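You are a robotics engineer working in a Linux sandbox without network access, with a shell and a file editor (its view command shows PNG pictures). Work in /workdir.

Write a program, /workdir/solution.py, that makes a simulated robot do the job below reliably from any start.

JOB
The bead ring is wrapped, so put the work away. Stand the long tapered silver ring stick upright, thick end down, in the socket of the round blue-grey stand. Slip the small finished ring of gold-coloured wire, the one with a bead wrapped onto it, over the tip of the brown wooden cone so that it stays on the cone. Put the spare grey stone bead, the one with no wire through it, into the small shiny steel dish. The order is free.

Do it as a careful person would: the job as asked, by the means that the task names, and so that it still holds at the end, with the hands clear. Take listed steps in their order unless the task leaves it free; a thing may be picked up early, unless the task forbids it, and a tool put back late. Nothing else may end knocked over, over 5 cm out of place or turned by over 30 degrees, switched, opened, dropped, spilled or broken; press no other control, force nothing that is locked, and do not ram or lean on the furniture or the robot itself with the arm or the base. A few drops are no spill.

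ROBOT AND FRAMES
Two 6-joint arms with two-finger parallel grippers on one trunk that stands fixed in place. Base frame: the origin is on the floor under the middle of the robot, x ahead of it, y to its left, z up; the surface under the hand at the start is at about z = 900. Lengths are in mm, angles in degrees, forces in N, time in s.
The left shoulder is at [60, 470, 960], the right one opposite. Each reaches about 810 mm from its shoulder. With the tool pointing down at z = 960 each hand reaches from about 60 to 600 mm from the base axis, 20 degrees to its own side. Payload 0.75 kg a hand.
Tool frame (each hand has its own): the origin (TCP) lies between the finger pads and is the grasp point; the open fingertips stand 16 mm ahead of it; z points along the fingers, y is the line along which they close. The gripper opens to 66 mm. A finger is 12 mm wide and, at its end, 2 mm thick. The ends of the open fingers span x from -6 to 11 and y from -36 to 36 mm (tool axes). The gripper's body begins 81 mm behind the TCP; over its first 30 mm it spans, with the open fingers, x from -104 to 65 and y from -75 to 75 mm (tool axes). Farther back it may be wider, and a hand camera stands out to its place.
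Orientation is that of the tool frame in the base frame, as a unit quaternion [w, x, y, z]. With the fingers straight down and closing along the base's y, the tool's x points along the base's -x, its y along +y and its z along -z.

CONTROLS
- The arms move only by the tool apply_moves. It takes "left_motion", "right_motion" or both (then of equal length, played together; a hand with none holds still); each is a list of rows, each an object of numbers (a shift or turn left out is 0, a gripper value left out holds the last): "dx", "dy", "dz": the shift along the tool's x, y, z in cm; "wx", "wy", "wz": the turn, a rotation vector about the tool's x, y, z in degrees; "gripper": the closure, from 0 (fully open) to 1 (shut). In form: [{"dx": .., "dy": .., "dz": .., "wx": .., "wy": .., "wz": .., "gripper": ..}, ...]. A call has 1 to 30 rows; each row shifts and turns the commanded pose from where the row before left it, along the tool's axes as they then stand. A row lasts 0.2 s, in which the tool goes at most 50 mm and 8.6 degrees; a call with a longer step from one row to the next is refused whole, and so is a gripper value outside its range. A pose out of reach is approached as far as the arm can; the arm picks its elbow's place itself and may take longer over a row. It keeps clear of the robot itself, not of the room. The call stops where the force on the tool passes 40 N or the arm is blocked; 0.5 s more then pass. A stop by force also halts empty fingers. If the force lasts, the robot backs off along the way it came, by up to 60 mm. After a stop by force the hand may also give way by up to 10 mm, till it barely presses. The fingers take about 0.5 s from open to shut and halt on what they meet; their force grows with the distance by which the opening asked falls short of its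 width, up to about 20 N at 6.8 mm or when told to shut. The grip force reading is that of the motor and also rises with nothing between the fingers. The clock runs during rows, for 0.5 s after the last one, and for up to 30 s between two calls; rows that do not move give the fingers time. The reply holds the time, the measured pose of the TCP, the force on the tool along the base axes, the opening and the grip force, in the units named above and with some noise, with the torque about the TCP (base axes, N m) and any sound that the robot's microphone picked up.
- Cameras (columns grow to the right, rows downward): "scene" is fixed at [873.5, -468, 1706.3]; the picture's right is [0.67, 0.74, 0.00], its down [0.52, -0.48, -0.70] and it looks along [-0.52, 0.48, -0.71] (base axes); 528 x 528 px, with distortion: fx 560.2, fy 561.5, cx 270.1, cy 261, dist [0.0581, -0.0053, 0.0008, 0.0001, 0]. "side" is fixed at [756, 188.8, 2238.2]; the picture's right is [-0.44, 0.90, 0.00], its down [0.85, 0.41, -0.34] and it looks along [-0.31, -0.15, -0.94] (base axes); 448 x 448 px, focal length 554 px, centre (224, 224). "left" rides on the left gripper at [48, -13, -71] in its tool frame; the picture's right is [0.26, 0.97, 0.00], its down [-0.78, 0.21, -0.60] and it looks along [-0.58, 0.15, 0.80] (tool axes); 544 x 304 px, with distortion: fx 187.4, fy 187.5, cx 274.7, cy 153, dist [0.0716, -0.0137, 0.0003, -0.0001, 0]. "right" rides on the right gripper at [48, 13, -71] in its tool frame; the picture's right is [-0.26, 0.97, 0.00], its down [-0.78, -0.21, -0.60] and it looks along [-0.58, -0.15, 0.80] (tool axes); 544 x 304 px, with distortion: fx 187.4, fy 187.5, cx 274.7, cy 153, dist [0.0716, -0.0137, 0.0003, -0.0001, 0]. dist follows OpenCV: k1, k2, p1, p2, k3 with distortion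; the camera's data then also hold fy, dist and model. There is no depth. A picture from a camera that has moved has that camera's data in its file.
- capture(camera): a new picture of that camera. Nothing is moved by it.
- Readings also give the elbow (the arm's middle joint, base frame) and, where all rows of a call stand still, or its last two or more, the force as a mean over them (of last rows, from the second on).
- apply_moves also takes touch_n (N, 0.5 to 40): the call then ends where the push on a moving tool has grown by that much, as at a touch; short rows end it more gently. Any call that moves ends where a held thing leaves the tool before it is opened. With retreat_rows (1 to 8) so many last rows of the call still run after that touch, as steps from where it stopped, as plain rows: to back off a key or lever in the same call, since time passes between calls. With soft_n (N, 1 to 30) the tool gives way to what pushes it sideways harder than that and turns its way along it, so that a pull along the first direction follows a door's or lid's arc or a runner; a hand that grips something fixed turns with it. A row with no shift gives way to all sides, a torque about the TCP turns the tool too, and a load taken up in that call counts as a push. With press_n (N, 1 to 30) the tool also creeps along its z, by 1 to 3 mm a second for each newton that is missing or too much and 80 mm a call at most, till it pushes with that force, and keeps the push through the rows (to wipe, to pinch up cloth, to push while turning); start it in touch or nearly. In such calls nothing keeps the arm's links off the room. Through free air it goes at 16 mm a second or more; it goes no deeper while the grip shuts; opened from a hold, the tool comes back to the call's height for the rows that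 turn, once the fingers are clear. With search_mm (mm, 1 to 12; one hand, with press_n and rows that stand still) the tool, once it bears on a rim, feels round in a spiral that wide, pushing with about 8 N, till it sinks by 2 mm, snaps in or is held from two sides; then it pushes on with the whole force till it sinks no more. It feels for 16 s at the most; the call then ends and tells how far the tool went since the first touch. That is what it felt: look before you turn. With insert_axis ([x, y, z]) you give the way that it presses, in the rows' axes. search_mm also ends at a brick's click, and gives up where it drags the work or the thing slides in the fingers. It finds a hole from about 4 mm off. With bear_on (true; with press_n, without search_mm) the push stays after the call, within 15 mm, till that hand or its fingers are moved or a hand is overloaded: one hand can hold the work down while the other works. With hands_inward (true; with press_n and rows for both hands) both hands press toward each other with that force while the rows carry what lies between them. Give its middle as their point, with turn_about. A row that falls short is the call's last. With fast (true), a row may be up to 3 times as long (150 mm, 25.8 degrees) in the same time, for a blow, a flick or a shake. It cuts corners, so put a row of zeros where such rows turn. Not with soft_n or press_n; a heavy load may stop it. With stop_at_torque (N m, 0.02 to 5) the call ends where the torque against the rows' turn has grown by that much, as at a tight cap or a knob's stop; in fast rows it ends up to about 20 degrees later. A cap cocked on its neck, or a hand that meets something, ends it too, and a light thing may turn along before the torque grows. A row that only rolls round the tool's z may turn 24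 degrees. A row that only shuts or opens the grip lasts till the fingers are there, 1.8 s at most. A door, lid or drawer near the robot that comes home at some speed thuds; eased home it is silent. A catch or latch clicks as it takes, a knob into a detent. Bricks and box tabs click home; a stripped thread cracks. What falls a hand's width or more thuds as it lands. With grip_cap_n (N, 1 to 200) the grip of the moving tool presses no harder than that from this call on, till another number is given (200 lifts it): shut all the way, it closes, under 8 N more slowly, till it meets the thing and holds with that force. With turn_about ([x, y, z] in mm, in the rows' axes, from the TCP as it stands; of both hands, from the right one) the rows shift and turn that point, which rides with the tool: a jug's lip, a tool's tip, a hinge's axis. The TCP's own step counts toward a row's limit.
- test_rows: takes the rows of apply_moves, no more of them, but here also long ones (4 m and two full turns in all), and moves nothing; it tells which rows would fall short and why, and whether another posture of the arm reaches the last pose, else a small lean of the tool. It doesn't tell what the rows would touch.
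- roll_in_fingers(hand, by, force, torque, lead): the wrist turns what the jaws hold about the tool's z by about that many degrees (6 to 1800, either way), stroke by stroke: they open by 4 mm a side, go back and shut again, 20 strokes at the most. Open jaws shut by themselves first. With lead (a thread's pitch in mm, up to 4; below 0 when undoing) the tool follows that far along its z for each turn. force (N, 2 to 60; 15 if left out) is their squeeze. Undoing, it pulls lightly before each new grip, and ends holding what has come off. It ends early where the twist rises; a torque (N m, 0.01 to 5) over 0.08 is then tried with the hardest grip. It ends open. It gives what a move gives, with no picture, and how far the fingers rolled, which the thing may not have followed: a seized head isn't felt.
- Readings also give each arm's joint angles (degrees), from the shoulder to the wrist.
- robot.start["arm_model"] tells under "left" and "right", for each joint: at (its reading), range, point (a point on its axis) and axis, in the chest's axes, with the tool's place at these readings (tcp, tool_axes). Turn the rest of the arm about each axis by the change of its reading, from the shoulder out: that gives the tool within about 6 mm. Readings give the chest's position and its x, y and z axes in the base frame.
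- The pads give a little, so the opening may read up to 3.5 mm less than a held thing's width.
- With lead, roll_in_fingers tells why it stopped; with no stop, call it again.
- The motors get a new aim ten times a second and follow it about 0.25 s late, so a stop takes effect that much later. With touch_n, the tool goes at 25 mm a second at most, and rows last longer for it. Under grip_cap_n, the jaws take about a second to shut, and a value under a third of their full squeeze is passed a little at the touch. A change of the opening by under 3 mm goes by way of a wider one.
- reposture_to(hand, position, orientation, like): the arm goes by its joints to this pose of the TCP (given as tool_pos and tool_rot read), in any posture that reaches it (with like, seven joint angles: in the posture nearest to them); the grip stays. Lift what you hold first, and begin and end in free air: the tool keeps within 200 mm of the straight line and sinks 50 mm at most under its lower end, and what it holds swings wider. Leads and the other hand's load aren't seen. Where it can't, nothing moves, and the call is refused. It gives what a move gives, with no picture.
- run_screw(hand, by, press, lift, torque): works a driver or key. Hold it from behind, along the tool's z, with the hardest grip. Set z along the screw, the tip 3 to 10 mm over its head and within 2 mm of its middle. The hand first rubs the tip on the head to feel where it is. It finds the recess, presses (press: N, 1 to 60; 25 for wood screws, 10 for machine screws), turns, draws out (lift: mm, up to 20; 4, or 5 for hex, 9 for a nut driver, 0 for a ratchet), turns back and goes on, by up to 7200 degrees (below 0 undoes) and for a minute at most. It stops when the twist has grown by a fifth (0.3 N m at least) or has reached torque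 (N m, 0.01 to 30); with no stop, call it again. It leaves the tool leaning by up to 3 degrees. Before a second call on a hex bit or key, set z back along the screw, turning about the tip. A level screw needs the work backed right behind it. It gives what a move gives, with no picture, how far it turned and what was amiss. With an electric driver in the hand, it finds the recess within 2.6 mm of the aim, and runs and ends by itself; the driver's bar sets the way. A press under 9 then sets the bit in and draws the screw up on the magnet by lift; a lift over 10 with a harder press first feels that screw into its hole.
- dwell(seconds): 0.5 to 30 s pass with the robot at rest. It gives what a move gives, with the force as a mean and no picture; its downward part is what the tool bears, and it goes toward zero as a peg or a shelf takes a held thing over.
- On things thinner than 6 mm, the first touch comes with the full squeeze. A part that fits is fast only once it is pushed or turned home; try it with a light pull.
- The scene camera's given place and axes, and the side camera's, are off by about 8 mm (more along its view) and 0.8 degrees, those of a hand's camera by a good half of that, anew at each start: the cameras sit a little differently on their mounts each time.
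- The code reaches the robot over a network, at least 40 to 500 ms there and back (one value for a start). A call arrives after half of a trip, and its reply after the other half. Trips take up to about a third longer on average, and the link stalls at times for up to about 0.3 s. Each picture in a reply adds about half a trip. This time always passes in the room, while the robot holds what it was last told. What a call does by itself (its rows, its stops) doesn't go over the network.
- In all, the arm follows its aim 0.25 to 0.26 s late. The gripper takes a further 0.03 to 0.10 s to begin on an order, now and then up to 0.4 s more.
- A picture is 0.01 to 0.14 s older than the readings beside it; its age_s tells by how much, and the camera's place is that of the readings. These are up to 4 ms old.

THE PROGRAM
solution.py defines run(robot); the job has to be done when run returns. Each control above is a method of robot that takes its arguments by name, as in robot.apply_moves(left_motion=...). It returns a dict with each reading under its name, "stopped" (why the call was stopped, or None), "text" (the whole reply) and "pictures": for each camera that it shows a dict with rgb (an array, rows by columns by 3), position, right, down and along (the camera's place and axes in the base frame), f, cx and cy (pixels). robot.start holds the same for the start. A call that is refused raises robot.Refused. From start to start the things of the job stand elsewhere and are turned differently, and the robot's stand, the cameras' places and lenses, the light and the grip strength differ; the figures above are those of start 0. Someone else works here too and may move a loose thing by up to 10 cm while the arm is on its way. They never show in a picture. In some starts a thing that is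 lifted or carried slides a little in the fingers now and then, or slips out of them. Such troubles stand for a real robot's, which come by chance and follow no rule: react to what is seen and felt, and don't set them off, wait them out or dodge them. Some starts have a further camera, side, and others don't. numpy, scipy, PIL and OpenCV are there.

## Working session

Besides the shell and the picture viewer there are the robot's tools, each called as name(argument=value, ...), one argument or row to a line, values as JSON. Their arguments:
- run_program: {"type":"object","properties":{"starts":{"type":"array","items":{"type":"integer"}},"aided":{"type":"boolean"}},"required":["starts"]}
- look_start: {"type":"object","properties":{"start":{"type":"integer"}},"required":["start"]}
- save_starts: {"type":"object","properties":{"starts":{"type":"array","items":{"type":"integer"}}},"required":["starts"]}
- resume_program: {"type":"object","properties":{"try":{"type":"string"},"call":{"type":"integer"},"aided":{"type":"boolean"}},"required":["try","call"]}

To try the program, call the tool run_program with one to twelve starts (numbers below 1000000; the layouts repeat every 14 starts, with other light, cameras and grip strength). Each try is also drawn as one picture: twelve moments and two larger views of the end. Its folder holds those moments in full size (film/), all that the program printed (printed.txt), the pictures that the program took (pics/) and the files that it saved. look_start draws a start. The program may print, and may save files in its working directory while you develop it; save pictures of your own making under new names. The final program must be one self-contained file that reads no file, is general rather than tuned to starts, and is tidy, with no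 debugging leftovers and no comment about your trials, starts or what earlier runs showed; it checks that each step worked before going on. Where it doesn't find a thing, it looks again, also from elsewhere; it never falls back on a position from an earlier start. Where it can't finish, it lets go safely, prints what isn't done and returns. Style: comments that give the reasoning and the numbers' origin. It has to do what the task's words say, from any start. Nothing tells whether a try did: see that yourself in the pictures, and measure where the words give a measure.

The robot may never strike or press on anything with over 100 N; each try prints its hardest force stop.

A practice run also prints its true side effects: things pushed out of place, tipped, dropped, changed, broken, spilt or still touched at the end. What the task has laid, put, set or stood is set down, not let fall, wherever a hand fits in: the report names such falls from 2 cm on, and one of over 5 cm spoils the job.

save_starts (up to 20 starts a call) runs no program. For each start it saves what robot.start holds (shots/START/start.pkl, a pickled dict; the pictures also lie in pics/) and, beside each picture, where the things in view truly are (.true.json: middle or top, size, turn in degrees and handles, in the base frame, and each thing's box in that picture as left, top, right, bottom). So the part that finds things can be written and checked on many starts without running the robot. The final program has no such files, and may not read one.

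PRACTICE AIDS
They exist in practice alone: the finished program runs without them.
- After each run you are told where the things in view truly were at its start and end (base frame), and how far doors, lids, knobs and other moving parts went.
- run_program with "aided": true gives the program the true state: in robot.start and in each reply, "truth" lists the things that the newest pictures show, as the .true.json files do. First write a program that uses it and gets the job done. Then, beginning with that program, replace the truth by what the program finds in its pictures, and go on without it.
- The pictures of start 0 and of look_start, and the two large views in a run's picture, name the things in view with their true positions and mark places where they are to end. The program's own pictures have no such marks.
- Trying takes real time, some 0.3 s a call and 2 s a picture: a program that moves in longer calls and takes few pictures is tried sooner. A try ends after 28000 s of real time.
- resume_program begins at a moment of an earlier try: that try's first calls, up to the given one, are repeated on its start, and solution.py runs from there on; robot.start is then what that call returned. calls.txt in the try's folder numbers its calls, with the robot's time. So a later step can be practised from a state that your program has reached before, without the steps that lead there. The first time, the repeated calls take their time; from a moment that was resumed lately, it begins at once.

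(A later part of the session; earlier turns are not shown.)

```bash
cd /workdir; cat src/c_shapes.py src/d_find.py
```

```text
# ---------------------------------------------------------------- what the things look like
# A shape, seen from a given eye point, is a list of curves (points, tangents, cue, half width
# in mm). Tangents run so that tangent x line of sight points out of the thing. A cue rates the
# colours inside, on and outside the curve; 1 is a clear match. Sizes are in mm, measured from
# close pictures; profiles list radius and height.

BALANCE = 110.0  # from the stick's thick end to its centre of mass, by its volume: its origin
STAND = np.array([(45, 0), (45, 10.1), (22, 15), (20.8, 17), (20.8, 58.6), (18.5, 60)])
CONE = np.array([(27, 0), (27, 6.1), (13.5, 8), (3.5, 76.2), (1.5, 77.6)])
STICK = np.array([(11.3, 0), (12.5, 1.2), (12.5, 69), (11.8, 73), (5.6, 290)]) - (0, BALANCE)
GROOVE = 71 - BALANCE  # the dark groove, 3 mm wide, behind the stick's handle
LOOP = 13.5            # from the ring's stone to the middle of its loop


def light(c):
    return (c[..., 0] + c[..., 1]) / 2


def yellow(c):
    """0.5 for the wood and 0 for any grey, so that highlights don't show."""
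    return c[..., 0] - c[..., 2] / 2


def is_wood(c):
    lightness, blue, red = tones(c)
    return (lightness > 0.42) & (blue < 0.15) & (red < 0.08)


def dark_edge(inner, on, outer):
    return (light(outer) - light(inner)) / 0.2


def grey_edge(inner, on, outer):
    """Bare wood counts against it; a black finger that hides it counts as nothing."""
    return (0.9 * yellow(outer) - yellow(inner)) / 0.08


def any_edge(inner, on, outer):
    return norm(outer - inner, axis=-1) / 0.15


def wire_line(inner, on, outer):
    return norm(on - (inner + outer) / 2, axis=-1) / 0.1


def dark_line(inner, on, outer):
    return (np.minimum(light(inner), light(outer)) - light(on)) / 0.1


def facing(X, tangent, outward, eye):
    side = np.sign((np.cross(tangent, X - eye) * outward).sum(-1, keepdims=True))
    return X, tangent * np.where(side == 0, 1, side)


def circle(radius, z, count, eye):
    a = np.linspace(0, 2 * np.pi, count, endpoint=False)
    out = np.c_[np.cos(a), np.sin(a), 0 * a]
    return facing(out * radius + [0, 0, z], np.cross([0, 0, 1], out), out, eye)


def flank(profile, i, angle, step, eye):
    """The straight line at that angle on the i-th section of a turned solid."""
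    out = np.array([np.cos(angle), np.sin(angle), 0])
    a, b = (out * r + [0, 0, z] for r, z in profile[i:i + 2])
    count = max(1, int((b - a)[2] / step))
    share = (np.arange(count)[:, None] + 0.5) / count
    return facing(a + share * (b - a), np.tile(unit(b - a), (count, 1)), out, eye)


def joined(curves):
    return [np.concatenate(part) for part in zip(*curves)]


def silhouette(profile, eye, step=3.5):
    """The outline of a solid turned about z, with points about step mm apart."""
    curves = [circle(r, z, max(12, int(6.3 * r / step)), eye) for r, z in profile]
    slopes = np.diff(profile[:, 0]) / np.diff(profile[:, 1])
    at_eye = profile[:-1, 0] + slopes * (eye[2] - profile[:-1, 1])  # each section's radius there
    for i, c in enumerate(at_eye / max(norm(eye[:2]), 1e-6)):
        if abs(c) < 1:
            curves += [flank(profile, i, np.arctan2(eye[1], eye[0]) + s * np.arccos(c), step, eye)
                       for s in (1, -1)]
    X, tangent = joined(curves)
    # A point is on the outline if the ray that passes just outside it misses every section.
    d = X + 0.02 * step * unit(np.cross(tangent, X - eye)) - eye
    hit = np.zeros(len(X), bool)
    for i, (slope, r) in enumerate(zip(slopes, at_eye)):
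        a = d[:, 0] ** 2 + d[:, 1] ** 2 - (slope * d[:, 2]) ** 2
        b = d[:, :2] @ eye[:2] - r * slope * d[:, 2]
        near, far = np.sort((profile[i:i + 2, 1:] - eye[2]) / (d[:, 2] + 1e-9), axis=0)
        for t in (near, far, np.clip(-b / (a + 1e-12), near, far)):
            hit |= (t > 0) & (a * t * t + 2 * b * t + eye[:2] @ eye[:2] < r * r)
    return X[~hit], tangent[~hit]


def stone(radii, eye):
    """The outline of a bead, which is a superellipsoid of power 2.7. It is small enough to take
    the rays as parallel: each point is the farthest one in a direction square to them."""
    sight, dual = unit(-eye), 2.7 / 1.7
    side = unit(np.cross(sight, (0.3, 0.5, 0.8)))
    a = np.linspace(0, 2 * np.pi, 40, endpoint=False)[:, None]
    out = np.cos(a) * side + np.sin(a) * np.cross(sight, side)
    share = np.abs(out * radii) / norm(out * radii, dual, axis=1, keepdims=True)
    return np.sign(out) * radii * share ** (dual - 1), np.cross(sight, out)


def stand_shape(eye):
    return [(*silhouette(STAND, eye), dark_edge, 0)]


def cone_shape(eye):
    return [(*silhouette(CONE, eye), dark_edge, 0)]


def dish_shape(eye):
    """The outer wall mirrors the wood and the inside the room, so only the rim stands out."""
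    return [(*circle(42, 29, 72, eye), grey_edge, 0)]


def bead_shape(eye, cue=grey_edge):
    return [(*stone((7.5, 5.5, 3), eye), cue, 0)]


def ring_shape(eye):
    """The origin is in the ring's stone, which stands on edge; the loop lies towards -x."""
    loop = np.array([-LOOP, 0, 0])
    X, tangent = circle(9.9, 0, 40, eye - loop)
    free = X[:, 0] < 7
    B, along = stone((3, 7.5, 5.5), eye)
    outer = np.cross(along, unit(B - eye))[:, 0] > -0.3
    return [(X[free] + loop, tangent[free], wire_line, 0.7), (B[outer], along[outer], grey_edge, 0)]


def near_arc(radius, z, eye):
    """The third of a circle round the stick that faces the eye."""
    X, tangent = circle(radius, z, 36, eye)
    front = unit(X[:, :2]) @ unit(eye[:2]) > 0.5
    return facing(X[front], tangent[front], np.array([0, 0, -1]), eye)


def along_x(curves):
    """Turns a solid's z axis into the x axis, along which the stick runs."""
    return [(np.roll(X, 1, 1), np.roll(tangent, 1, 1), *rest) for X, tangent, *rest in curves]


def lying_stick_shape(eye):
    """The stick's sides mirror the wood, so what shows is the grey band between the two lines
    where it mirrors the horizon, half way from the eye's direction. The band's square end and
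    the groove tell the thick end."""
    eye = np.roll(eye, -1)
    angle, across = np.arctan2(eye[1], eye[0]), np.cross(unit(eye * [1, 1, 0]), [0, 0, 1])
    band = joined(facing(*flank(STICK, i, (angle + horizon) / 2, step, eye), across * side, eye)
                  for i, step in ((1, 5), (3, 9)) for horizon, side in ((0, 1), (np.pi, -1)))
    end = [part[np.abs(near_arc(1, 0, eye)[0] @ across) < 0.6] for part in near_arc(12.5, -BALANCE, eye)]
    return along_x([(*band, grey_edge, 1.5), (*end, grey_edge, 1.5), (*near_arc(11.5, GROOVE, eye), dark_line, 1.5)])


def raised_stick_shape(eye):
    eye = np.roll(eye, -1)
    return along_x([(*silhouette(STICK, eye), any_edge, 0), (*near_arc(11.5, GROOVE, eye), dark_line, 1.5)])


def fingers_shape(gap):
    """The three edges of each fingertip that a hand's own camera sees, in the tool frame."""
    edges = np.array([((-10, 2.3, -8.4), (-2.1, 0.25, 14.6)), ((-0.4, 0.15, 16.4), (6.6, 0.2, 16.5)),
                      ((8.9, 1.8, 14.7), (12.4, 7.0, 0.7))]) + (0, gap / 2, 0)
    return [(*joined((np.linspace(a, b, 10) * (1, s, 1), np.tile(unit(b - a) * (s, 1, s), (10, 1)))
                     for s in (1, -1) for a, b in edges), dark_edge, 0)]

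# ---------------------------------------------------------------- finding things in a picture

def traced(pic, T, X, tangent):
    """Pixels, outward normals and pixels per mm of a curve whose thing has the pose(s) T in the camera."""
    Y = carry(T, X)
    uv = pic.pixels(Y)
    way = pic.pixels(carry(T, X + 0.1 * tangent)) - uv
    return uv, unit(way[..., ::-1] * [1, -1] + 1e-12), pic.f[0] / np.maximum(Y[..., 2:], 20)


def rate(pic, cue, uv, normal, step):
    """How well the colours step pixels to either side match the cue; 0 where that can't be told."""
    seen = pic.shows(uv)
    if cue in (dark_edge, wire_line):  # common inside things too, so they need bare wood around them
        seen &= is_wood(pic.sample(uv + (step + 1.5) * normal))
    return cue(*(pic.sample(uv + k * step * normal) for k in (-1, 0, 1))) * seen


def search(pic, shape, base, start, spread):
    """The pose within about spread of start (both as for frame(), and relative to base, a pose
    in the camera) that matches the picture best, and its score, from 0 to 1."""
    best, rng = np.array(start, float), np.random.default_rng(0)
    for share, count, step in ((1, 2500, 2.0), (0.35, 500, 1.5), (0.12, 400, 1.2), (0.04, 200, 1.0)):
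        tries = best + rng.uniform(-1, 1, (count, 6)) * spread * share
        tries[0] = best
        score, weight, T = np.zeros(count), 0, base @ frame(tries)
        for X, tangent, cue, width in shape(inv(T[0])[:3, 3]):
            shown = np.flatnonzero(pic.shows(pic.pixels(carry(T[0], X))))
            weight += np.sqrt(max(len(shown), len(X) / 2))  # up to half may lie outside the picture
            if len(shown):
                some = shown[::1 + len(shown) // 50]
                uv, normal, scale = traced(pic, T, X[some], tangent[some])
                match = rate(pic, cue, uv, normal, step + width * scale)
                score += np.tanh(match).mean(-1) * np.sqrt(len(shown))
        best = tries[score.argmax()]
    return best, score.max() / weight


def matches(pic, shape, T, reach):
    """The shape's points whose cue is met within reach pixels, the pixels there, and the normals."""
    offsets, found = np.arange(-reach, reach + 0.01, 0.125), []
    for X, tangent, cue, width in shape(inv(T)[:3, 3]):
        if len(X):
            uv, normal, scale = traced(pic, T, X, tangent)
            match = rate(pic, cue, uv[:, None] + normal[:, None] * offsets[:, None], normal[:, None],
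                         1 + width * scale[:, None])
            best = (match * np.exp(-(offsets / reach) ** 2 / 8)).argmax(1)  # of two alike, the nearer
            if cue is any_edge:  # a streak of light inside may be the stronger edge: take the outermost
                peaks = (match > 0.5) & (match == maximum_filter1d(match, 9))
                best = (peaks * np.arange(len(offsets)))[:, :-1].argmax(1)
            met = (match[np.arange(len(uv)), best] > 0.4) & (best > 0) & (best < len(offsets) - 1)
            found.append((X[met], (uv + normal * offsets[best, None])[met], normal[met]))
    return joined(found)


CELL = 2.0  # mm per cell of the bench's map
MAP = np.moveaxis(np.mgrid[190:830:CELL, -640:640:CELL], 0, -1)


def patch(inner, outer):
    """A mean over a disc or annulus of the map (radii in mm)."""
    n = int(outer / CELL)
    r = CELL * np.hypot(*np.mgrid[-n:n + 1, -n:n + 1])
    k = ((r >= inner) & (r <= outer)).astype(np.float32)
    return k / k.sum()


def spots(pic, name):
    """Likely places (x, y, yaw) of a thing. The picture is laid on a level map at the thing's
    height, where the thing has its true size, and is filtered for a patch of that size."""
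    z = TABLE + {'stand': 10, 'cone': 6, 'dish': 29, 'stick': 14}.get(name, 4)
    uv = pic.project(np.concatenate([MAP, np.full(MAP.shape[:2] + (1,), z)], -1))
    shown = pic.shows(uv).astype(np.float32)
    lightness, blue, red = tones(pic.sample(uv))
    grey = np.clip(blue / 0.2, 0, 1) * shown
    yaw = np.zeros_like(grey)
    if name in ('bead', 'ring'):  # a dark speck with nothing dark anywhere around it
        soft = cv2.GaussianBlur(lightness, (0, 0), 1)
        score = (1 - soft / cv2.erode(soft, (patch(15, 17) > 0).astype(np.uint8))) * shown / 0.3
    elif name == 'stick':
        score = np.zeros_like(grey)
        offset = np.moveaxis(np.mgrid[-75:76, -75:76], 0, -1) * CELL
        for angle in range(0, 180, 4):
            along, side = np.abs(np.moveaxis(offset @ pose(turn=(0, 0, angle))[:2, :2], -1, 0))
            band, beside = (along < 145) & (side < 7), (along < 145) & (np.abs(side - 24) < 7)
            response = cv2.filter2D(grey, -1, np.float32(band / band.sum() - 1.5 * beside / beside.sum()))
            yaw[response > score] = angle
            score = np.maximum(score, response)
        score /= 0.5
    else:
        radius = 27 if name == 'cone' else 43
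        like = np.clip(red / 0.1, 0, 1) * shown if name == 'cone' else grey
        score = cv2.filter2D(like, -1, patch(0, radius)) - cv2.filter2D(like, -1, patch(radius + 3, radius + 15))
        score /= 0.7
    peaks = (score > 0.35) & (score == cv2.dilate(score, np.ones((21, 21))))
    found = np.c_[MAP[peaks], yaw[peaks]][np.argsort(-score[peaks])][:6]
    if name == 'stick':  # either end may be the thick one
        found = np.array([(*(place[:2] - (145 - BALANCE) * heading(place[2] + turn)[:2]), place[2] + turn)
                          for place in found[:2] for turn in (0, 180)])
    return found
```

```bash
cd /workdir; cat src/e_belief.py src/f_arm.py
```

```text
# ---------------------------------------------------------------- what is known, and how well

class Belief:
    """A Kalman filter over named blocks of six numbers: the things' poses, the cameras' mounts
    and the errors of the joints' readings. Every picture of a known thing calibrates the arm."""

    def __init__(self):
        self.slots, self.used = {}, set()
        self.x, self.P = np.zeros(0), np.zeros((0, 0))

    def __contains__(self, name):
        return name in self.slots

    def __getitem__(self, name):
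        self.used.add(name)
        return self.x[self.slots[name]].copy()

    def blur(self, name, sigma, keep=1.0):
        i = self.slots[name]
        self.x[i] *= keep
        self.P[i] *= keep
        self.P[:, i] *= keep
        self.P[i, i] += np.square(sigma)

    def reset(self, name, sigma, value=0):
        if name not in self:
            self.slots[name] = len(self.x) + np.arange(6)
            self.x, self.P = np.pad(self.x, (0, 6)), np.pad(self.P, (0, 6))
        self.blur(name, sigma, keep=0)
        self.x[self.slots[name]] = value

    def slope(self, f):
        """The value of f, which reads this belief, and its derivatives by all the numbers."""
        self.used = set()
        y = f()
        H = np.zeros((len(y), len(self.x)))
        for i in np.concatenate([self.slots[name] for name in self.used]):
            self.x[i] += 0.001
            H[:, i] = (f() - y) / 0.001
            self.x[i] -= 0.001
        return y, H

    def spread(self, seen):
        """Three standard deviations of the pose that seen() gives, in its own axes."""
        back = inv(seen())
        H = self.slope(lambda: numbers(back @ seen()))[1]
        return 3 * np.sqrt(np.abs(np.diag(H @ self.P @ H.T)))

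    def fit(self, pic, shape, seen, T):
        """Makes seen(), the believed pose of a shape in the camera, agree with the picture,
        where it was found at T. Changes nothing and is False if that is beyond belief."""
        prior, P = self.x.copy(), self.P
        for reach in (3, 2.5, 2, 1.5):
            X, uv, normal = matches(pic, shape, T, reach)
            if len(X) < 8:
                break
            miss, H = self.slope(lambda: ((pic.pixels(carry(seen(), X)) - uv) * normal).sum(-1))
            miss += H @ (prior - self.x)
            # Neighbouring points err alike, so an outline counts as 12 points of 0.35 px, and
            # blur and shadow may swell all of it by some 0.6 px.
            weight = full = np.full(len(X), 12 / max(len(X), 12) / 0.35 ** 2)
            for _ in range(4):
                swell = weight / (weight.sum() + 0.6 ** -2)
                A = H.T * weight - np.outer(H.T @ weight, swell)
                gain = inv(np.eye(len(P)) + A @ H @ P)
                pull = -gain @ A @ miss
                left = miss + H @ P @ pull
                weight = full / (1 + ((left - swell @ left) / 0.7) ** 2)  # stray edges count less
            self.x = prior + P @ pull
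            T = seen()
        # The squared Mahalanobis distance of at most six freedoms passes 28 once in 10000 times.
        if len(X) < 8 or pull @ P @ pull > 28:
            self.x = prior
            return False
        self.P = (P @ gain + gain.T @ P) / 2
        return True


# ---------------------------------------------------------------- the arms

class Trouble(Exception):
    """A step did not work."""


JOINTS = [0, 1, 3, 4, 5, 6]  # the third of the seven readings stands for no joint
# How far each joint trails its command because of friction, measured by stepping to and fro.
FRICTION = np.array([0.1, 0.9, 0.42, 0.2, 0.4, 0.45])
# How much of a reading's error changes from posture to posture (degrees), as pictures show it.
PLAY = np.array([0.12, 0.2, 0.2, 0.35, 0.35, 0.45])
TIP = np.array([3.0, 0, 16.5])  # the middle of the fingertips' end edges, in the tool frame


def aim(yaw, tilt=0):
    """The tool points down, then leans towards the heading yaw; its camera is on the low side."""
    return pose(turn=(0, 0, yaw)) @ pose(turn=(0, 180 - tilt, 0))


def raised(T, height):
    return pose((0, 0, height)) @ T


def eased(count):
    """Shares of a way that start and end gently, so that the soft joints don't overshoot."""
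    t = np.arange(1, count + 1) / count
    t = (t + t * t * (3 - 2 * t)) / 2
    return np.r_[t[:-1], (3 + np.r_[0, t][-2]) / 4, 1]


class Arm:
    """All poses that go in or out are true ones: the readings plus their believed errors."""

    def __init__(self, bench, side):
        self.bench, self.belief, self.side = bench, bench.belief, side
        start = bench.robot.start
        model = start['arm_model'][side]
        at, point = model['at'], np.array(model['point'])
        self.limits = np.array(model['range'])[JOINTS].T
        self.sense = model['axis'][0][2]  # the left arm mirrors the right one
        self.shoulder = point[1] + np.round(start['chest position'])
        upper = point[3] - point[1]
        self.lengths = norm([upper, point[5] - point[3], model['tcp'] - point[5]], axis=1)
        self.crook = np.degrees(np.arctan2(upper @ heading(self.sense * at[0]), upper[2])) - at[1]
        # The task puts the errors at some mm and 2 to 6 degrees, mostly in the wrist.
        self.belief.reset(side + ' mount', (2.6, 2.8, 5.3, 0.4, 0.4, 0.4))
        self.belief.reset(side + ' offsets', (0.6, 0.6, 0.6, 2.5, 2, 4.5))
        self.belief.reset(side + ' play', 0)
        self.q = np.zeros(6)
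        self.read(start)
        self.command, self.sag, self.opening = self.reading, np.zeros(6), self.gap
        self.mount = inv(self.reading) @ Picture(start['pictures'][side]).pose

    def read(self, reply):
        q = np.array(reply[self.side + '_joint angles'])[JOINTS]
        # The part of the error that comes from play and load is renewed as the arm moves.
        keep = np.exp(-0.02 - np.abs(q - self.q).sum() / 40)
        self.belief.blur(self.side + ' play', PLAY * np.sqrt(1 - keep * keep), keep)
        self.q, self.gap = q, reply[self.side + '_finger_gap']
        w, x, y, z = reply[self.side + '_tool_rot']
        self.reading = pose(reply[self.side + '_tool_pos'], Rotation.from_quat((x, y, z, w)).as_rotvec(True))

    def forward(self, q):
        upper, fore, hand = self.lengths
        return (pose(self.shoulder, (0, 0, self.sense * q[0])) @ pose(turn=(0, q[1] + self.crook, 0))
                @ pose((0, 0, upper), (0, q[2] - self.crook, 0)) @ pose((0, 0, fore), (0, 0, self.sense * q[3]))
                @ pose(turn=(0, q[4], 0)) @ pose((0, 0, hand), (0, 0, self.sense * q[5])))

    def error(self):
        return self.belief[self.side + ' offsets'] + self.belief[self.side + ' play']

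    def joints(self, T, margin=4):
        """The readings at which the tool is at T, or None if a joint is less than margin degrees
        from its end. The elbow keeps farther from straight, where the force reading runs wild."""
        upper, fore, hand = self.lengths
        wrist = T[:3, 3] - hand * T[:3, 2] - self.shoulder
        c = (wrist @ wrist - upper ** 2 - fore ** 2) / (2 * upper * fore)
        if abs(c) > np.cos(np.radians(2.5 * margin)):
            return None
        elbow, yaw = np.degrees([np.arccos(c), np.arctan2(wrist[1], wrist[0])])
        lean = np.degrees(np.arctan2(norm(wrist[:2]), wrist[2]) - np.arctan2(fore * np.sqrt(1 - c * c), upper + fore * c))
        W = inv(pose(turn=(0, 0, yaw)) @ pose(turn=(0, lean + elbow, 0))) @ T
        twist = np.degrees(np.arctan(W[1, 2] / (W[0, 2] + 1e-12)))  # of two wrist postures the less twisted
        W = pose(turn=(0, 0, -twist)) @ W
        pitch, roll = np.degrees([np.arctan2(W[0, 2], W[2, 2]), np.arctan2(W[1, 0], W[1, 1])])
        s = self.sense
        q = np.array([s * yaw, lean - self.crook, elbow + self.crook, s * twist, pitch, s * roll]) - self.error()
        return q if (q > self.limits[0] + margin).all() and (q < self.limits[1] - margin).all() else None

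    def tool(self):
        return self.forward(self.q + self.error()) @ inv(self.forward(self.q)) @ self.reading

    def camera(self):
        return self.tool() @ self.mount @ frame(self.belief[self.side + ' mount'])

    def azimuth(self, X):
        return np.degrees(np.arctan2(X[1] - self.shoulder[1], X[0] - self.shoulder[0]))

    def distance(self, X):
        return norm(X[:2] - self.shoulder[:2])

    def send(self, rows, **options):
        for i in range(0, len(rows), 30):
            reply = self.bench.robot.apply_moves(**{self.side + '_motion': rows[i:i + 30]}, **options)
            for arm in self.bench.arms:
                arm.read(reply)
            if reply['stopped'] or 'out of reach' in reply['text']:
                self.command = self.reading  # the next rows count from where it stopped
                raise Trouble(f"the {self.side} arm stopped: {reply['stopped'] or 'out of reach'}")

    def follow(self, path, free=True, **options):
        """Moves the joints along the path. Each command leads by the joint's friction and sag;
        at the end it goes back to the middle, where nothing creeps. The sag is learnt from
        where a move through free air ends."""
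        path = np.array([self.q, *path])
        steps = np.diff(path, axis=0)
        way = np.sign(steps) * (np.abs(path[-1] - path[0]) + np.abs(steps) > 0.12)  # readings step by 0.1
        lead = self.sag + 0.85 * FRICTION * way
        rows = []
        for q in (path[0] + lead[0], *(path[1:] + lead), *[path[-1] + lead[-1]] * 2, *[path[-1] + self.sag] * 2):
            goal = self.forward(q)
            step = inv(self.command) @ goal
            count = int(max(norm(step[:3, 3]) / 49, norm(turn_of(step)) / 8.5)) + 1  # the rows' limits
            for k in range(count):
                shift, turn = (inv(self.command) @ goal)[:3, 3] / (count - k), turn_of(step) / count
                rows.append(dict(zip(('dx', 'dy', 'dz', 'wx', 'wy', 'wz'), np.r_[shift / 10, turn].tolist())))
                self.command = self.command @ pose(shift, turn)
        rows[0]['gripper'] = 1 - self.opening / 66
        self.send(rows, **options)
        if free:
            self.sag = np.clip(self.sag - 0.6 * np.clip(self.q - path[-1], -1, 1), -2.5, 2.5)

    def line(self, T, step=20, **options):
        """Straight to T, step mm a row."""
        now = self.tool()
        shift, turn = T[:3, 3] - now[:3, 3], turn_of(inv(now) @ T)
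        shares = eased(int(max(norm(shift) / step, norm(turn) / 6)) + 1)
        path = [self.joints(pose(t * shift) @ now @ pose(turn=t * turn), 1) for t in shares]
        if any(q is None for q in path):
            raise Trouble(f'the {self.side} arm cannot go straight there')
        self.follow(path, **options)

    def settle(self, T, within, point=TIP, tries=3):
        """Corrects what a move has left, till that point of the tool is within so many mm of its
        aim. Height matters less, and the shoulder's friction makes it the hardest to set."""
        for _ in range(tries):
            if norm((carry(self.tool(), [point]) - carry(T, [point])) * (1, 1, 0.2)) < within:
                return
            self.line(T)

    def travel(self, T, speed=6):
        """To T by the joints, speed degrees a row, in the lowest arc that clears the things."""
        goal = self.joints(T, 1)
        if goal is None:
            raise Trouble(f'the {self.side} arm cannot reach there')

        def arc(lift):
            count = np.abs(goal - self.q).max() / speed, norm((T - self.tool())[:3, 3]) / (5 * speed)
            t = eased(int(max(count) + 2 * lift / speed) + 2)[:, None]
            return self.q + t * (goal - self.q) + np.minimum(1, 2 - 4 * np.abs(t - 0.5)) * [0, -lift, 0, 0, lift, 0]

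        def room(path):
            return self.bench.room(self, np.array([self.forward(q + self.error()) for q in path]))

        needed = min(15, room([self.q, goal]) - 1)
        path = max((arc(lift) for lift in (0, 3, 6, 10, 15, 22)), key=lambda path: min(room(path), needed))
        if room(path) < min(0, needed - 5):
            raise Trouble(f'the {self.side} arm has no clear way')
        self.follow(path)

    def grip(self, opening, force=200):
        self.opening = opening
        self.send([{'gripper': 1 - opening / 66}, {'dx': 0.0}, {'dx': 0.0}], grip_cap_n=force)

    def hull(self):
        """Points on the hand, in the tool frame: fingers and camera as the pictures show them,
        body and wrist as the task gives them."""
        half = max(self.gap, self.opening) / 2
        fingers = [(TIP[0] + sx * (5 + 0.34 * back), sy * (half + 2 + 0.25 * back), TIP[2] - back)
                   for back in range(0, 90, 12) for sx in (-1, 0, 1) for sy in (-1, 1)]
        camera = self.mount[:3, 3] + np.mgrid[-22:23:22, -22:23:22, -23:1:23].reshape(3, -1).T @ self.mount[:3, :3].T
        body = np.mgrid[-104:65:8j, -75:75:7j, -111:-81:2j].reshape(3, -1).T
        wrist = np.mgrid[-40:40:3j, -40:40:3j, -230:-130:4j].reshape(3, -1).T
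        return np.vstack([fingers, camera, body, wrist])
```

```bash
cd /workdir; cat src/g_bench.py; cat src/h_jobs.py
```

```text
# ---------------------------------------------------------------- the bench and what is on it

SHAPES = dict(stand=stand_shape, cone=cone_shape, dish=dish_shape,
              bead=bead_shape, ring=ring_shape, stick=lying_stick_shape)
RESTS = dict(bead=(3, 0), ring=(5.5, -10), stick=(11.3, 1.8))  # height and pitch of a lying thing
POSTS = dict(stand=((45, 12), (22, 60)), cone=((27, 8), (12, 78)), dish=((42, 29),))  # radius, height
SPINE = np.outer(np.linspace(0, 290, 16) - BALANCE, [1, 0, 0])  # points along the stick, thick end first
# How far a thing may sit off in the fingers (standard deviations, as for frame()).
SLACK = dict(bead=(2, 1, 1.5, 3, 8, 8), ring=(2, 1, 1.5, 3, 8, 8), stick=(4, 1.5, 2, 0, 3, 1))


def matched(pic, name, x, y, yaw=0):
    """The pose and score of a thing that rests on the bench near a likely spot."""
    height, pitch = RESTS.get(name, (0, 0))
    # Part of the stick may be hidden, so its line is found first, and then the groove along it.
    spreads = dict(bead=[(3, 3, 0, 0, 0, 90)], ring=[(4, 4, 0, 0, 0, 180)],
                   stick=[(10, 18, 0, 0, 0, 4), (110, 1.5, 0, 0, 0, 0.5), (5, 4, 0, 0, 0, 2)])
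    for spread in spreads.get(name, [(14, 14, 6, 0, 0, 0)]):
        level = pose((x, y, TABLE), (0, 0, yaw))
        v, score = search(pic, SHAPES[name], inv(pic.pose) @ level, (0, 0, height, 0, pitch, 0), spread)
        x, y, _, _, _, yaw = v = numbers(level @ frame(v))
    return v, score


def candidates(pic, name, within=np.inf):
    """Poses, best first, of what looks like the thing no farther than within mm from the camera."""
    found = [matched(pic, name, *spot) for spot in spots(pic, name)
             if norm(pic.pose[:3, 3] - (*spot[:2], TABLE)) < within]
    found = sorted((f for f in found if f[1] > 0.55), key=lambda f: -f[1])
    # The stand's foot makes a grey circle as large as the dish.
    return [v for v, score in found if name != 'dish' or matched(pic, 'stand', *v[:2])[1] < score - 0.2]


class Bench:
    def __init__(self, robot):
        self.robot, self.belief = robot, Belief()
        self.holder = {}        # thing: the arm that holds it; its pose then counts from the tool
        self.calibrated = set()
        self.arms = [Arm(self, side) for side in ('left', 'right')]

    def place(self, name):
        T = frame(self.belief[name])
        return self.holder[name].tool() @ T if name in self.holder else T

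    def where(self, name):
        return self.place(name)[:3, 3]

    def other(self, arm):
        return self.arms[arm is self.arms[0]]

    def nearest(self, *places):
        return min(self.arms, key=lambda arm: max(map(arm.distance, places)))

    # -- seeing

    def loosen(self, name):
        """Forgets how sure a thing's pose was: it has been moved, or has slid in the fingers."""
        sigma = SLACK[name] if name in self.holder else (30, 30, 0.3, 0, 0, 20 * (name in RESTS))
        self.belief.reset(name, sigma, self.belief[name])

    def lay(self, name, v):
        """Notes that the thing rests on the bench near the pose v."""
        height, pitch = RESTS.get(name, (0, 0))
        self.holder.pop(name, None)
        self.belief.reset(name, 0, (*v[:2], TABLE + height, 0, pitch, v[5]))
        self.loosen(name)

    def hold(self, name, arm):
        v = numbers(inv(arm.tool()) @ self.place(name))
        self.holder[name] = arm
        # The jaws centre it, and turn the stick into line with them.
        self.belief.reset(name, 0, (v[0], 0, *v[2:5], 180 if name == 'stick' else v[5]))
        self.loosen(name)

    def track(self, pic, arm, shape, place, name=None):
        """Looks for a shape where it is expected, and corrects the belief by it."""
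        def seen():
            return inv(arm.camera()) @ place()
        slide = 2 * np.array(SLACK[name]) if name in self.holder else 1
        v, score = search(pic, shape, seen(), np.zeros(6), np.minimum(self.belief.spread(seen), 25) + slide)
        T = seen() @ frame(v)
        if score < 0.45:
            return False
        if self.belief.fit(pic, shape, seen, T):
            return True
        if name is None:
            return False
        self.loosen(name)
        return self.belief.fit(pic, shape, seen, T)

    def spot(self, pic, arm, name):
        """Looks for a thing anywhere in a hand's picture where it would be large enough to tell."""
        pic.pose = arm.camera()
        for v in candidates(pic, name, 320 if name in ('bead', 'ring') else 420):
            if name != 'bead' or matched(pic, 'ring', *v[:2])[1] < 0.62:
                self.lay(name, v)
                self.belief.fit(pic, SHAPES[name], lambda: inv(arm.camera()) @ self.place(name), inv(pic.pose) @ frame(v))
                return True
        return False

    def look(self, arm, *names):
        """Takes a picture with that hand's camera, corrects the belief by it, and returns it
        if it shows all the things named."""
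        pic = Picture(self.robot.capture(camera=arm.side)['pictures'][arm.side])
        arm.reading = pic.pose @ inv(arm.mount)  # the arm may have crept since its last reply
        if arm not in self.calibrated and self.track(pic, arm, lambda eye: fingers_shape(arm.gap), arm.tool):
            self.calibrated.add(arm)
        missing = set(names)
        for name in dict.fromkeys((*POSTS, *names)):
            known, held = name in self.belief, name in self.holder
            if known and name not in names:
                middle = carry(inv(arm.camera()), [self.where(name)])
                if norm(middle) > 420 or not pic.shows(pic.pixels(middle))[0]:
                    continue
            shape = raised_stick_shape if held and name == 'stick' else SHAPES[name]
            if (known and self.track(pic, arm, shape, lambda: self.place(name), name)
                    or not held and self.spot(pic, arm, name)):
                missing.discard(name)
        pic.pose = arm.camera()
        return None if missing else pic

    def hints(self, name, near):
        """Places at which to look for a thing, the likelier ones first."""
        def likely(pictures):
            # From afar the ring and the bead are just specks, which a hand has to tell apart.
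            kind = 'bead' if name == 'ring' else name
            places = [carry(frame(v), focus)[0]
                      for camera in fixed for v in candidates(Picture(pictures(camera)), kind)]
            return places if near is None else sorted(places, key=lambda X: norm(X - near))

        focus = [(-70 * (name == 'stick'), 0, 0)]  # of the stick, the handle tells the most
        fixed = [camera for camera in ('scene', 'side') if camera in self.robot.start['pictures']]
        if name in self.belief:
            near = carry(self.place(name), focus)[0]
            yield near
        else:
            yield from likely(self.robot.start['pictures'].get)
        for arm in self.arms:
            if arm not in self.holder.values():
                self.park(arm)
        yield from likely(lambda camera: self.robot.capture(camera=camera)['pictures'][camera])
        grid = [np.array((x, y, TABLE)) for y in range(-525, 526, 150) for x in (290, 420, 550)]
        yield from grid if near is None else sorted(grid, key=lambda X: norm(X - near))

    def inspect(self, name, arm=None, near=None):
        """Goes and looks at a thing from close by, with the given arm or else the nearer one."""
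        tried = []
        for X in self.hints(name, near):
            if any(norm(X[:2] - Y) < 35 for Y in tried):
                continue
            tried.append(X[:2])
            eyes = arm or self.nearest(X)

            def view(tilt, turn):  # 130 mm up, the hand clears all that stands on the bench
                return (pose((*X[:2], TABLE)) @ aim(eyes.azimuth(X) + turn, tilt)
                        @ pose((15, 0, -130 / np.cos(np.radians(tilt)) - tilt / 3)))
            choice = self.choose(eyes, view, leans(50, (0, 30, -30)))
            if choice:
                self.park(self.other(eyes))
                if eyes not in self.holder.values():
                    eyes.opening = 66
                eyes.travel(view(*choice))
                if self.look(eyes, name):
                    return
        raise Trouble(f'the {name} is nowhere to be seen')

    # -- keeping clear

    def room(self, arm, T, skip=None):
        """The least distance between the hand, with what it holds, at the poses T and the things;
        without skip, the thing that is being worked on, the bench counts too."""
        X = arm.hull()
        if self.holder.get('stick') is arm:
            X = np.vstack([X, *(carry(frame(self.belief['stick']), SPINE + side) for side in
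                                ((0, 12, 0), (0, -12, 0), (0, 0, 12), (0, 0, -12)))])
        X = carry(T, X).reshape(-1, 3)
        posts = [(self.where(name), radius, TABLE + height) for name in POSTS
                 if name in self.belief and name != skip for radius, height in POSTS[name]]
        if 'stick' in self.belief and skip != 'stick' and self.holder.get('stick') is not arm:
            posts += [(P, 14, P[2] + 13) for P in carry(self.place('stick'), SPINE)]
        return min([X[:, 2].min() - TABLE if skip is None else np.inf] +
                   [np.maximum(norm(X[:, :2] - P[:2], axis=1) - radius, X[:, 2] - top).min() for P, radius, top in posts])

    def choose(self, arm, target, choices, heights=(0,), skip=None):
        """Of the choices (cost, arguments), the arguments of the cheapest target (a pose or several)
        that the arm reaches at all these heights; each mm short of 15 mm of room costs 2.
        None if none will do."""
        best, lowest = None, np.inf
        for cost, arguments in sorted(choices):
            if cost >= lowest:
                break
            T = np.reshape([raised(target(*arguments), height) for height in heights], (-1, 4, 4))
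            if all(arm.joints(one, 11) is not None for one in T[::-1]):
                room = self.room(arm, T, skip)
                cost += 2 * max(15 - room, 0)
                if room > 0 and cost < lowest:
                    best, lowest = arguments, cost
        return best

    def park(self, arm):
        """Up and ahead of its own shoulder, an arm is out of the other's way and of the cameras' view."""
        T = pose(arm.shoulder + (240, 0, 190)) @ aim(0)
        if norm((arm.tool() - T)[:3, 3]) > 40:
            arm.travel(T, speed=8)

    def approach(self, arm, name, target, choices, height):
        """Brings the tool to that height over the best target, which depends on where the named
        thing is, till a look from there agrees. Returns that target, still as a function."""
        self.park(self.other(arm))
        for _ in range(6):
            choice = self.choose(arm, target, choices, (0, height), name)
            if choice is None:
                raise Trouble(f'the {arm.side} arm cannot get at the {name}')
            before = target(*choice)
            arm.travel(raised(before, height))
            if not self.look(arm, name):
                self.inspect(name, arm)
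                continue
            change = inv(before) @ target(*choice)
            if norm(change[:3, 3]) < 8 and norm(turn_of(change)) < 12:
                return lambda: target(*choice)
        raise Trouble(f'the {name} does not stay in one place')


def leans(most, turns, back=False):
    """Choices (cost, (tilt, turn)): upright and unturned is best."""
    return [(abs(tilt) / 5 + abs(turn) / 30, (tilt, turn))
            for tilt in range(-most if back else 0, most + 1, 5) for turn in turns]


# ---------------------------------------------------------------- the three jobs

WIDTHS = dict(bead=(3, 16), ring=(15, 24), stick=(17, 27))  # openings at which a thing is held
BALANCE = 105.0  # the stick's centre of mass, from its thick end


def holds(arm, name):
    return WIDTHS[name][0] < arm.gap < WIDTHS[name][1]


def check_hold(arm, name):
    if not holds(arm, name):
        raise Trouble(f'the {name} is not in the fingers (opening {arm.gap} mm)')


def grasp(bench, arm, name, target, choices, opening, force=200):
    """Closes the fingers on a lying thing."""
    arm.opening = opening
    goal = bench.approach(arm, name, target, choices, 35)
    for _ in range(4):
        arm.line(raised(goal(), 14))
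        arm.settle(raised(goal(), 14), 1.5)
        # The small things are held by the very tips, so the bench itself sets their height.
        arm.line(raised(goal(), 0 if name == 'stick' else -4), step=5, free=False)
        arm.follow([arm.q], free=False)
        bench.look(arm, name)
        off = (inv(arm.tool()) @ goal())[:3, 3]
        if abs(off[0]) < (5 if name == 'stick' else 2) and abs(off[1]) < 3.5:
            break
        if norm(off) > 15:
            raise Trouble(f'the {name} has moved')
        arm.line(raised(arm.tool(), 14))
    arm.grip(0, force)
    bench.hold(name, arm)
    check_hold(arm, name)


def lift(arm, name, height):
    arm.line(raised(arm.tool(), height), step=10)
    check_hold(arm, name)


def let_go(bench, arm, name, extra):
    """Opens the fingers by so much more than the thing needs."""
    check_hold(arm, name)
    bench.lay(name, numbers(bench.place(name)))
    arm.grip(min(66, arm.gap + extra))


def fetch(bench, name, goal):
    """Finds a thing and returns the arm that reaches both it and its goal best."""
    bench.inspect(name, near=bench.where(goal))
    return bench.nearest(bench.where(name), bench.where(goal))


def take_bead(bench):
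    arm = fetch(bench, 'bead', 'dish')

    def across(tilt, turn):
        x, y, _, _, _, yaw = bench.belief['bead']
        return pose((x, y, TABLE + 5 * abs(np.sin(np.radians(tilt))))) @ aim(yaw + turn, tilt) @ pose(-TIP)
    choices = [(cost, (tilt, turn + half)) for cost, (tilt, turn) in leans(30, (0, 25, -25), True) for half in (0, 180)]
    grasp(bench, arm, 'bead', across, choices, 32)
    lift(arm, 'bead', 25)


def put_bead(bench, arm):
    def inside(tilt, turn):
        X = bench.where('dish')
        return raised(pose(X), 8) @ aim(arm.azimuth(X) + turn, tilt) @ pose(-TIP)
    goal = bench.approach(arm, 'dish', inside, leans(30, range(-90, 91, 30)), 45)
    arm.line(goal(), step=8, free=False)
    let_go(bench, arm, 'bead', 14)
    arm.line(raised(arm.tool(), 45))
    arm.grip(66)
    bench.look(arm, 'dish')
    bench.inspect('dish', arm)


def take_ring(bench):
    arm = fetch(bench, 'ring', 'cone')

    def across(tilt, turn):
        x, y, _ = carry(bench.place('ring'), [(-LOOP, 0, 0)])[0]
        yaw = bench.belief['ring'][5] + 180 + turn
        return pose((x, y, TABLE + 5 * abs(np.sin(np.radians(tilt))))) @ aim(yaw, tilt) @ pose(-TIP)
    choices = [(cost + half / 30, (tilt, turn + half)) for cost, (tilt, turn) in leans(15, (0, 15, -15), True) for half in (0, 180)]
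    grasp(bench, arm, 'ring', across, choices, 38, force=10)
    lift(arm, 'ring', 25)
    bench.look(arm, 'ring')


def put_ring(bench, arm):
    def around(tilt, turn):
        X, loop = bench.where('cone'), carry(frame(bench.belief['ring']), [(-LOOP, 0, 0)])[0]
        return raised(pose(X), 52) @ aim(arm.azimuth(X) + turn, tilt) @ pose(-loop)
    goal = bench.approach(arm, 'cone', around, leans(50, range(-90, 91, 30)), 50)
    arm.line(raised(goal(), 34))
    arm.settle(raised(goal(), 34), 1.2)
    bench.look(arm, 'cone')
    arm.settle(raised(goal(), 34), 1.2)
    arm.line(goal(), step=5, free=False)
    bench.look(arm)
    let_go(bench, arm, 'ring', 16)
    arm.line(raised(arm.tool(), 45))
    arm.grip(66)
    bench.look(arm, 'cone')
    bench.inspect('cone', arm)


def stick_grip(bench, along):
    """The target for a grip so many mm from the stick's thick end."""
    def across(tilt, turn):
        X = carry(bench.place('stick'), [(along, 0, 0)])[0]
        return pose(X) @ aim(bench.belief['stick'][5] + turn, tilt) @ pose((-TIP[0], 0, -10))
    return across


def draw_near(bench, arm):
    """Draws the stick by its handle to where the hand reaches its balance point from above."""
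    choices = [(cost + half / 30, (tilt, half)) for cost, (tilt, _) in leans(40, (0,), True) for half in (0, 180)]
    yaw, wanted = bench.belief['stick'][5], raised(stick_grip(bench, BALANCE)(0, 0), 75)
    ends = carry(bench.place('stick'), SPINE)
    grasp(bench, arm, 'stick', stick_grip(bench, 35), choices, 52)
    start, ways = raised(arm.tool(), 8), []
    for angle in range(0, 360, 15):
        for length in range(20, 320, 15):
            shift = length * heading(yaw + angle)
            if (on_bench(ends + shift - (55, 0, 0)).all() and arm.joints(pose(shift) @ wanted, 16) is not None
                    and arm.joints(pose(shift) @ start, 11) is not None):
                room = bench.room(arm, np.array([pose(t * shift) @ start for t in eased(10)]), 'stick')
                ways.append((length + 2 * abs(shift @ heading(yaw + 90)) + 20 * max(20 - room, 0), angle, shift))
                break
    if ways:
        arm.line(start, step=5)
        arm.line(pose(min(ways)[2]) @ start, step=15)
        arm.line(pose(min(ways)[2]) @ raised(start, -8), step=4, free=False)
    let_go(bench, arm, 'stick', 28)
    arm.line(raised(arm.tool(), 35))


def take_stick(bench):
    arm = fetch(bench, 'stick', 'stand')
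    balanced, upright = stick_grip(bench, BALANCE), [(0, (0, 0))]
    if not bench.choose(arm, balanced, upright, (0, 60), 'stick'):
        draw_near(bench, arm)
        bench.look(arm, 'stick')
    grasp(bench, arm, 'stick', balanced, upright, 50)
    lift(arm, 'stick', 50)
    bench.look(arm, 'stick')


def put_stick(bench, arm):
    eyes = bench.other(arm)

    def upright(turn):
        """The stick stands plumb with its thick end in the mouth of the socket."""
        X, held = bench.where('stand'), frame(bench.belief['stick'])
        R = aim(arm.azimuth(X) + turn, 90)
        lean = np.cross((R @ held)[:3, 0], (0, 0, 1))
        return raised(pose(X), 60) @ pose(turn=np.degrees(np.arcsin(norm(lean))) * unit(lean + 1e-12)) @ R @ pose(-held[:3, 3])

    def view(turn):
        X, yaw = bench.where('stand'), eyes.azimuth(bench.where('stand')) + turn
        return raised(pose(X - 110 * heading(yaw)), 140) @ aim(yaw, 45)

    def offset():
        return bench.where('stick') - bench.where('stand') - (0, 0, 60)

    choice = bench.choose(arm, upright, [(abs(turn) / 10, (turn,)) for turn in range(-40, 41, 10)], (35, -50), 'stand')
    if choice is None:
        raise Trouble('the stand is out of reach')
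    arm.travel(raised(upright(*choice), 35), speed=4)
    check_hold(arm, 'stick')
    eyes.opening = 66
    for turn in (-25, 25):
        eyes.travel(view(turn))
        bench.look(eyes, 'stand', 'stick')
        print('   offset', offset(), 'axis', bench.place('stick')[:3, 0] * 57.3, 'held', bench.belief['stick'])
    for attempt in range(12):
        T = raised(upright(*choice), 7)
        arm.line(T, step=8)
        arm.settle(T, 0.6, bench.belief['stick'][:3], 4)
        print('   offset before look', offset())
        eyes.travel(view(25 if attempt % 2 else -25))
        bench.look(eyes, 'stand', 'stick')
        print('   offset', offset(), 'axis', bench.place('stick')[:3, 0] * 57.3, 'held', bench.belief['stick'])
        if norm(offset()[:2]) > 1.0:
            continue
        down = np.degrees((offset()[2] + 8) / arm.distance(bench.where('stand')))
        arm.follow(arm.q + np.outer(eased(4), (0, down, 0, 0, 0, 0)), free=False)
        print('   PECK offset before look', offset())
        bench.look(eyes, 'stand', 'stick')
        print('   PECK offset', offset(), 'axis', bench.place('stick')[:3, 0] * 57.3, 'held', bench.belief['stick'])
        if offset()[2] < -3.5:
            break
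        arm.follow(arm.q - np.outer(eased(4), (0, down, 0, 0, 0, 0)), free=False)
    else:
        raise Trouble('the stick does not go into the socket')
    arm.line(raised(upright(*choice), -50), step=4, free=False)
    arm.follow([arm.q], free=False)
    bench.look(eyes, 'stand', 'stick')
    print('   DOWN offset', offset(), 'axis', bench.place('stick')[:3, 0] * 57.3, 'held', bench.belief['stick'])
    arm.grip(66)
    standing = numbers(bench.place('stick'))
    del bench.holder['stick']
    bench.belief.reset('stick', 0, standing)
    arm.line(raised(arm.tool() @ pose((0, 0, -70)), 20))
    bench.look(eyes, 'stand')
    eyes.line(eyes.tool() @ pose((0, 0, -50)))


def survey(bench):
    left, right = bench.arms
    bench.inspect('cone')
    bench.inspect('stand', left)
    bench.inspect('stand', right)
    bench.inspect('stick')
    bench.inspect('dish')


def run(robot):
    bench = Bench(robot)
    survey(bench)
    for name, take, put in (('bead', take_bead, put_bead), ('ring', take_ring, put_ring), ('stick', take_stick, put_stick)):
        try:
            take(bench)
            put(bench, bench.holder[name])
        except Trouble as why:
            print('TROUBLE', why)
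            return
    for arm in bench.arms:
        bench.park(arm)
```

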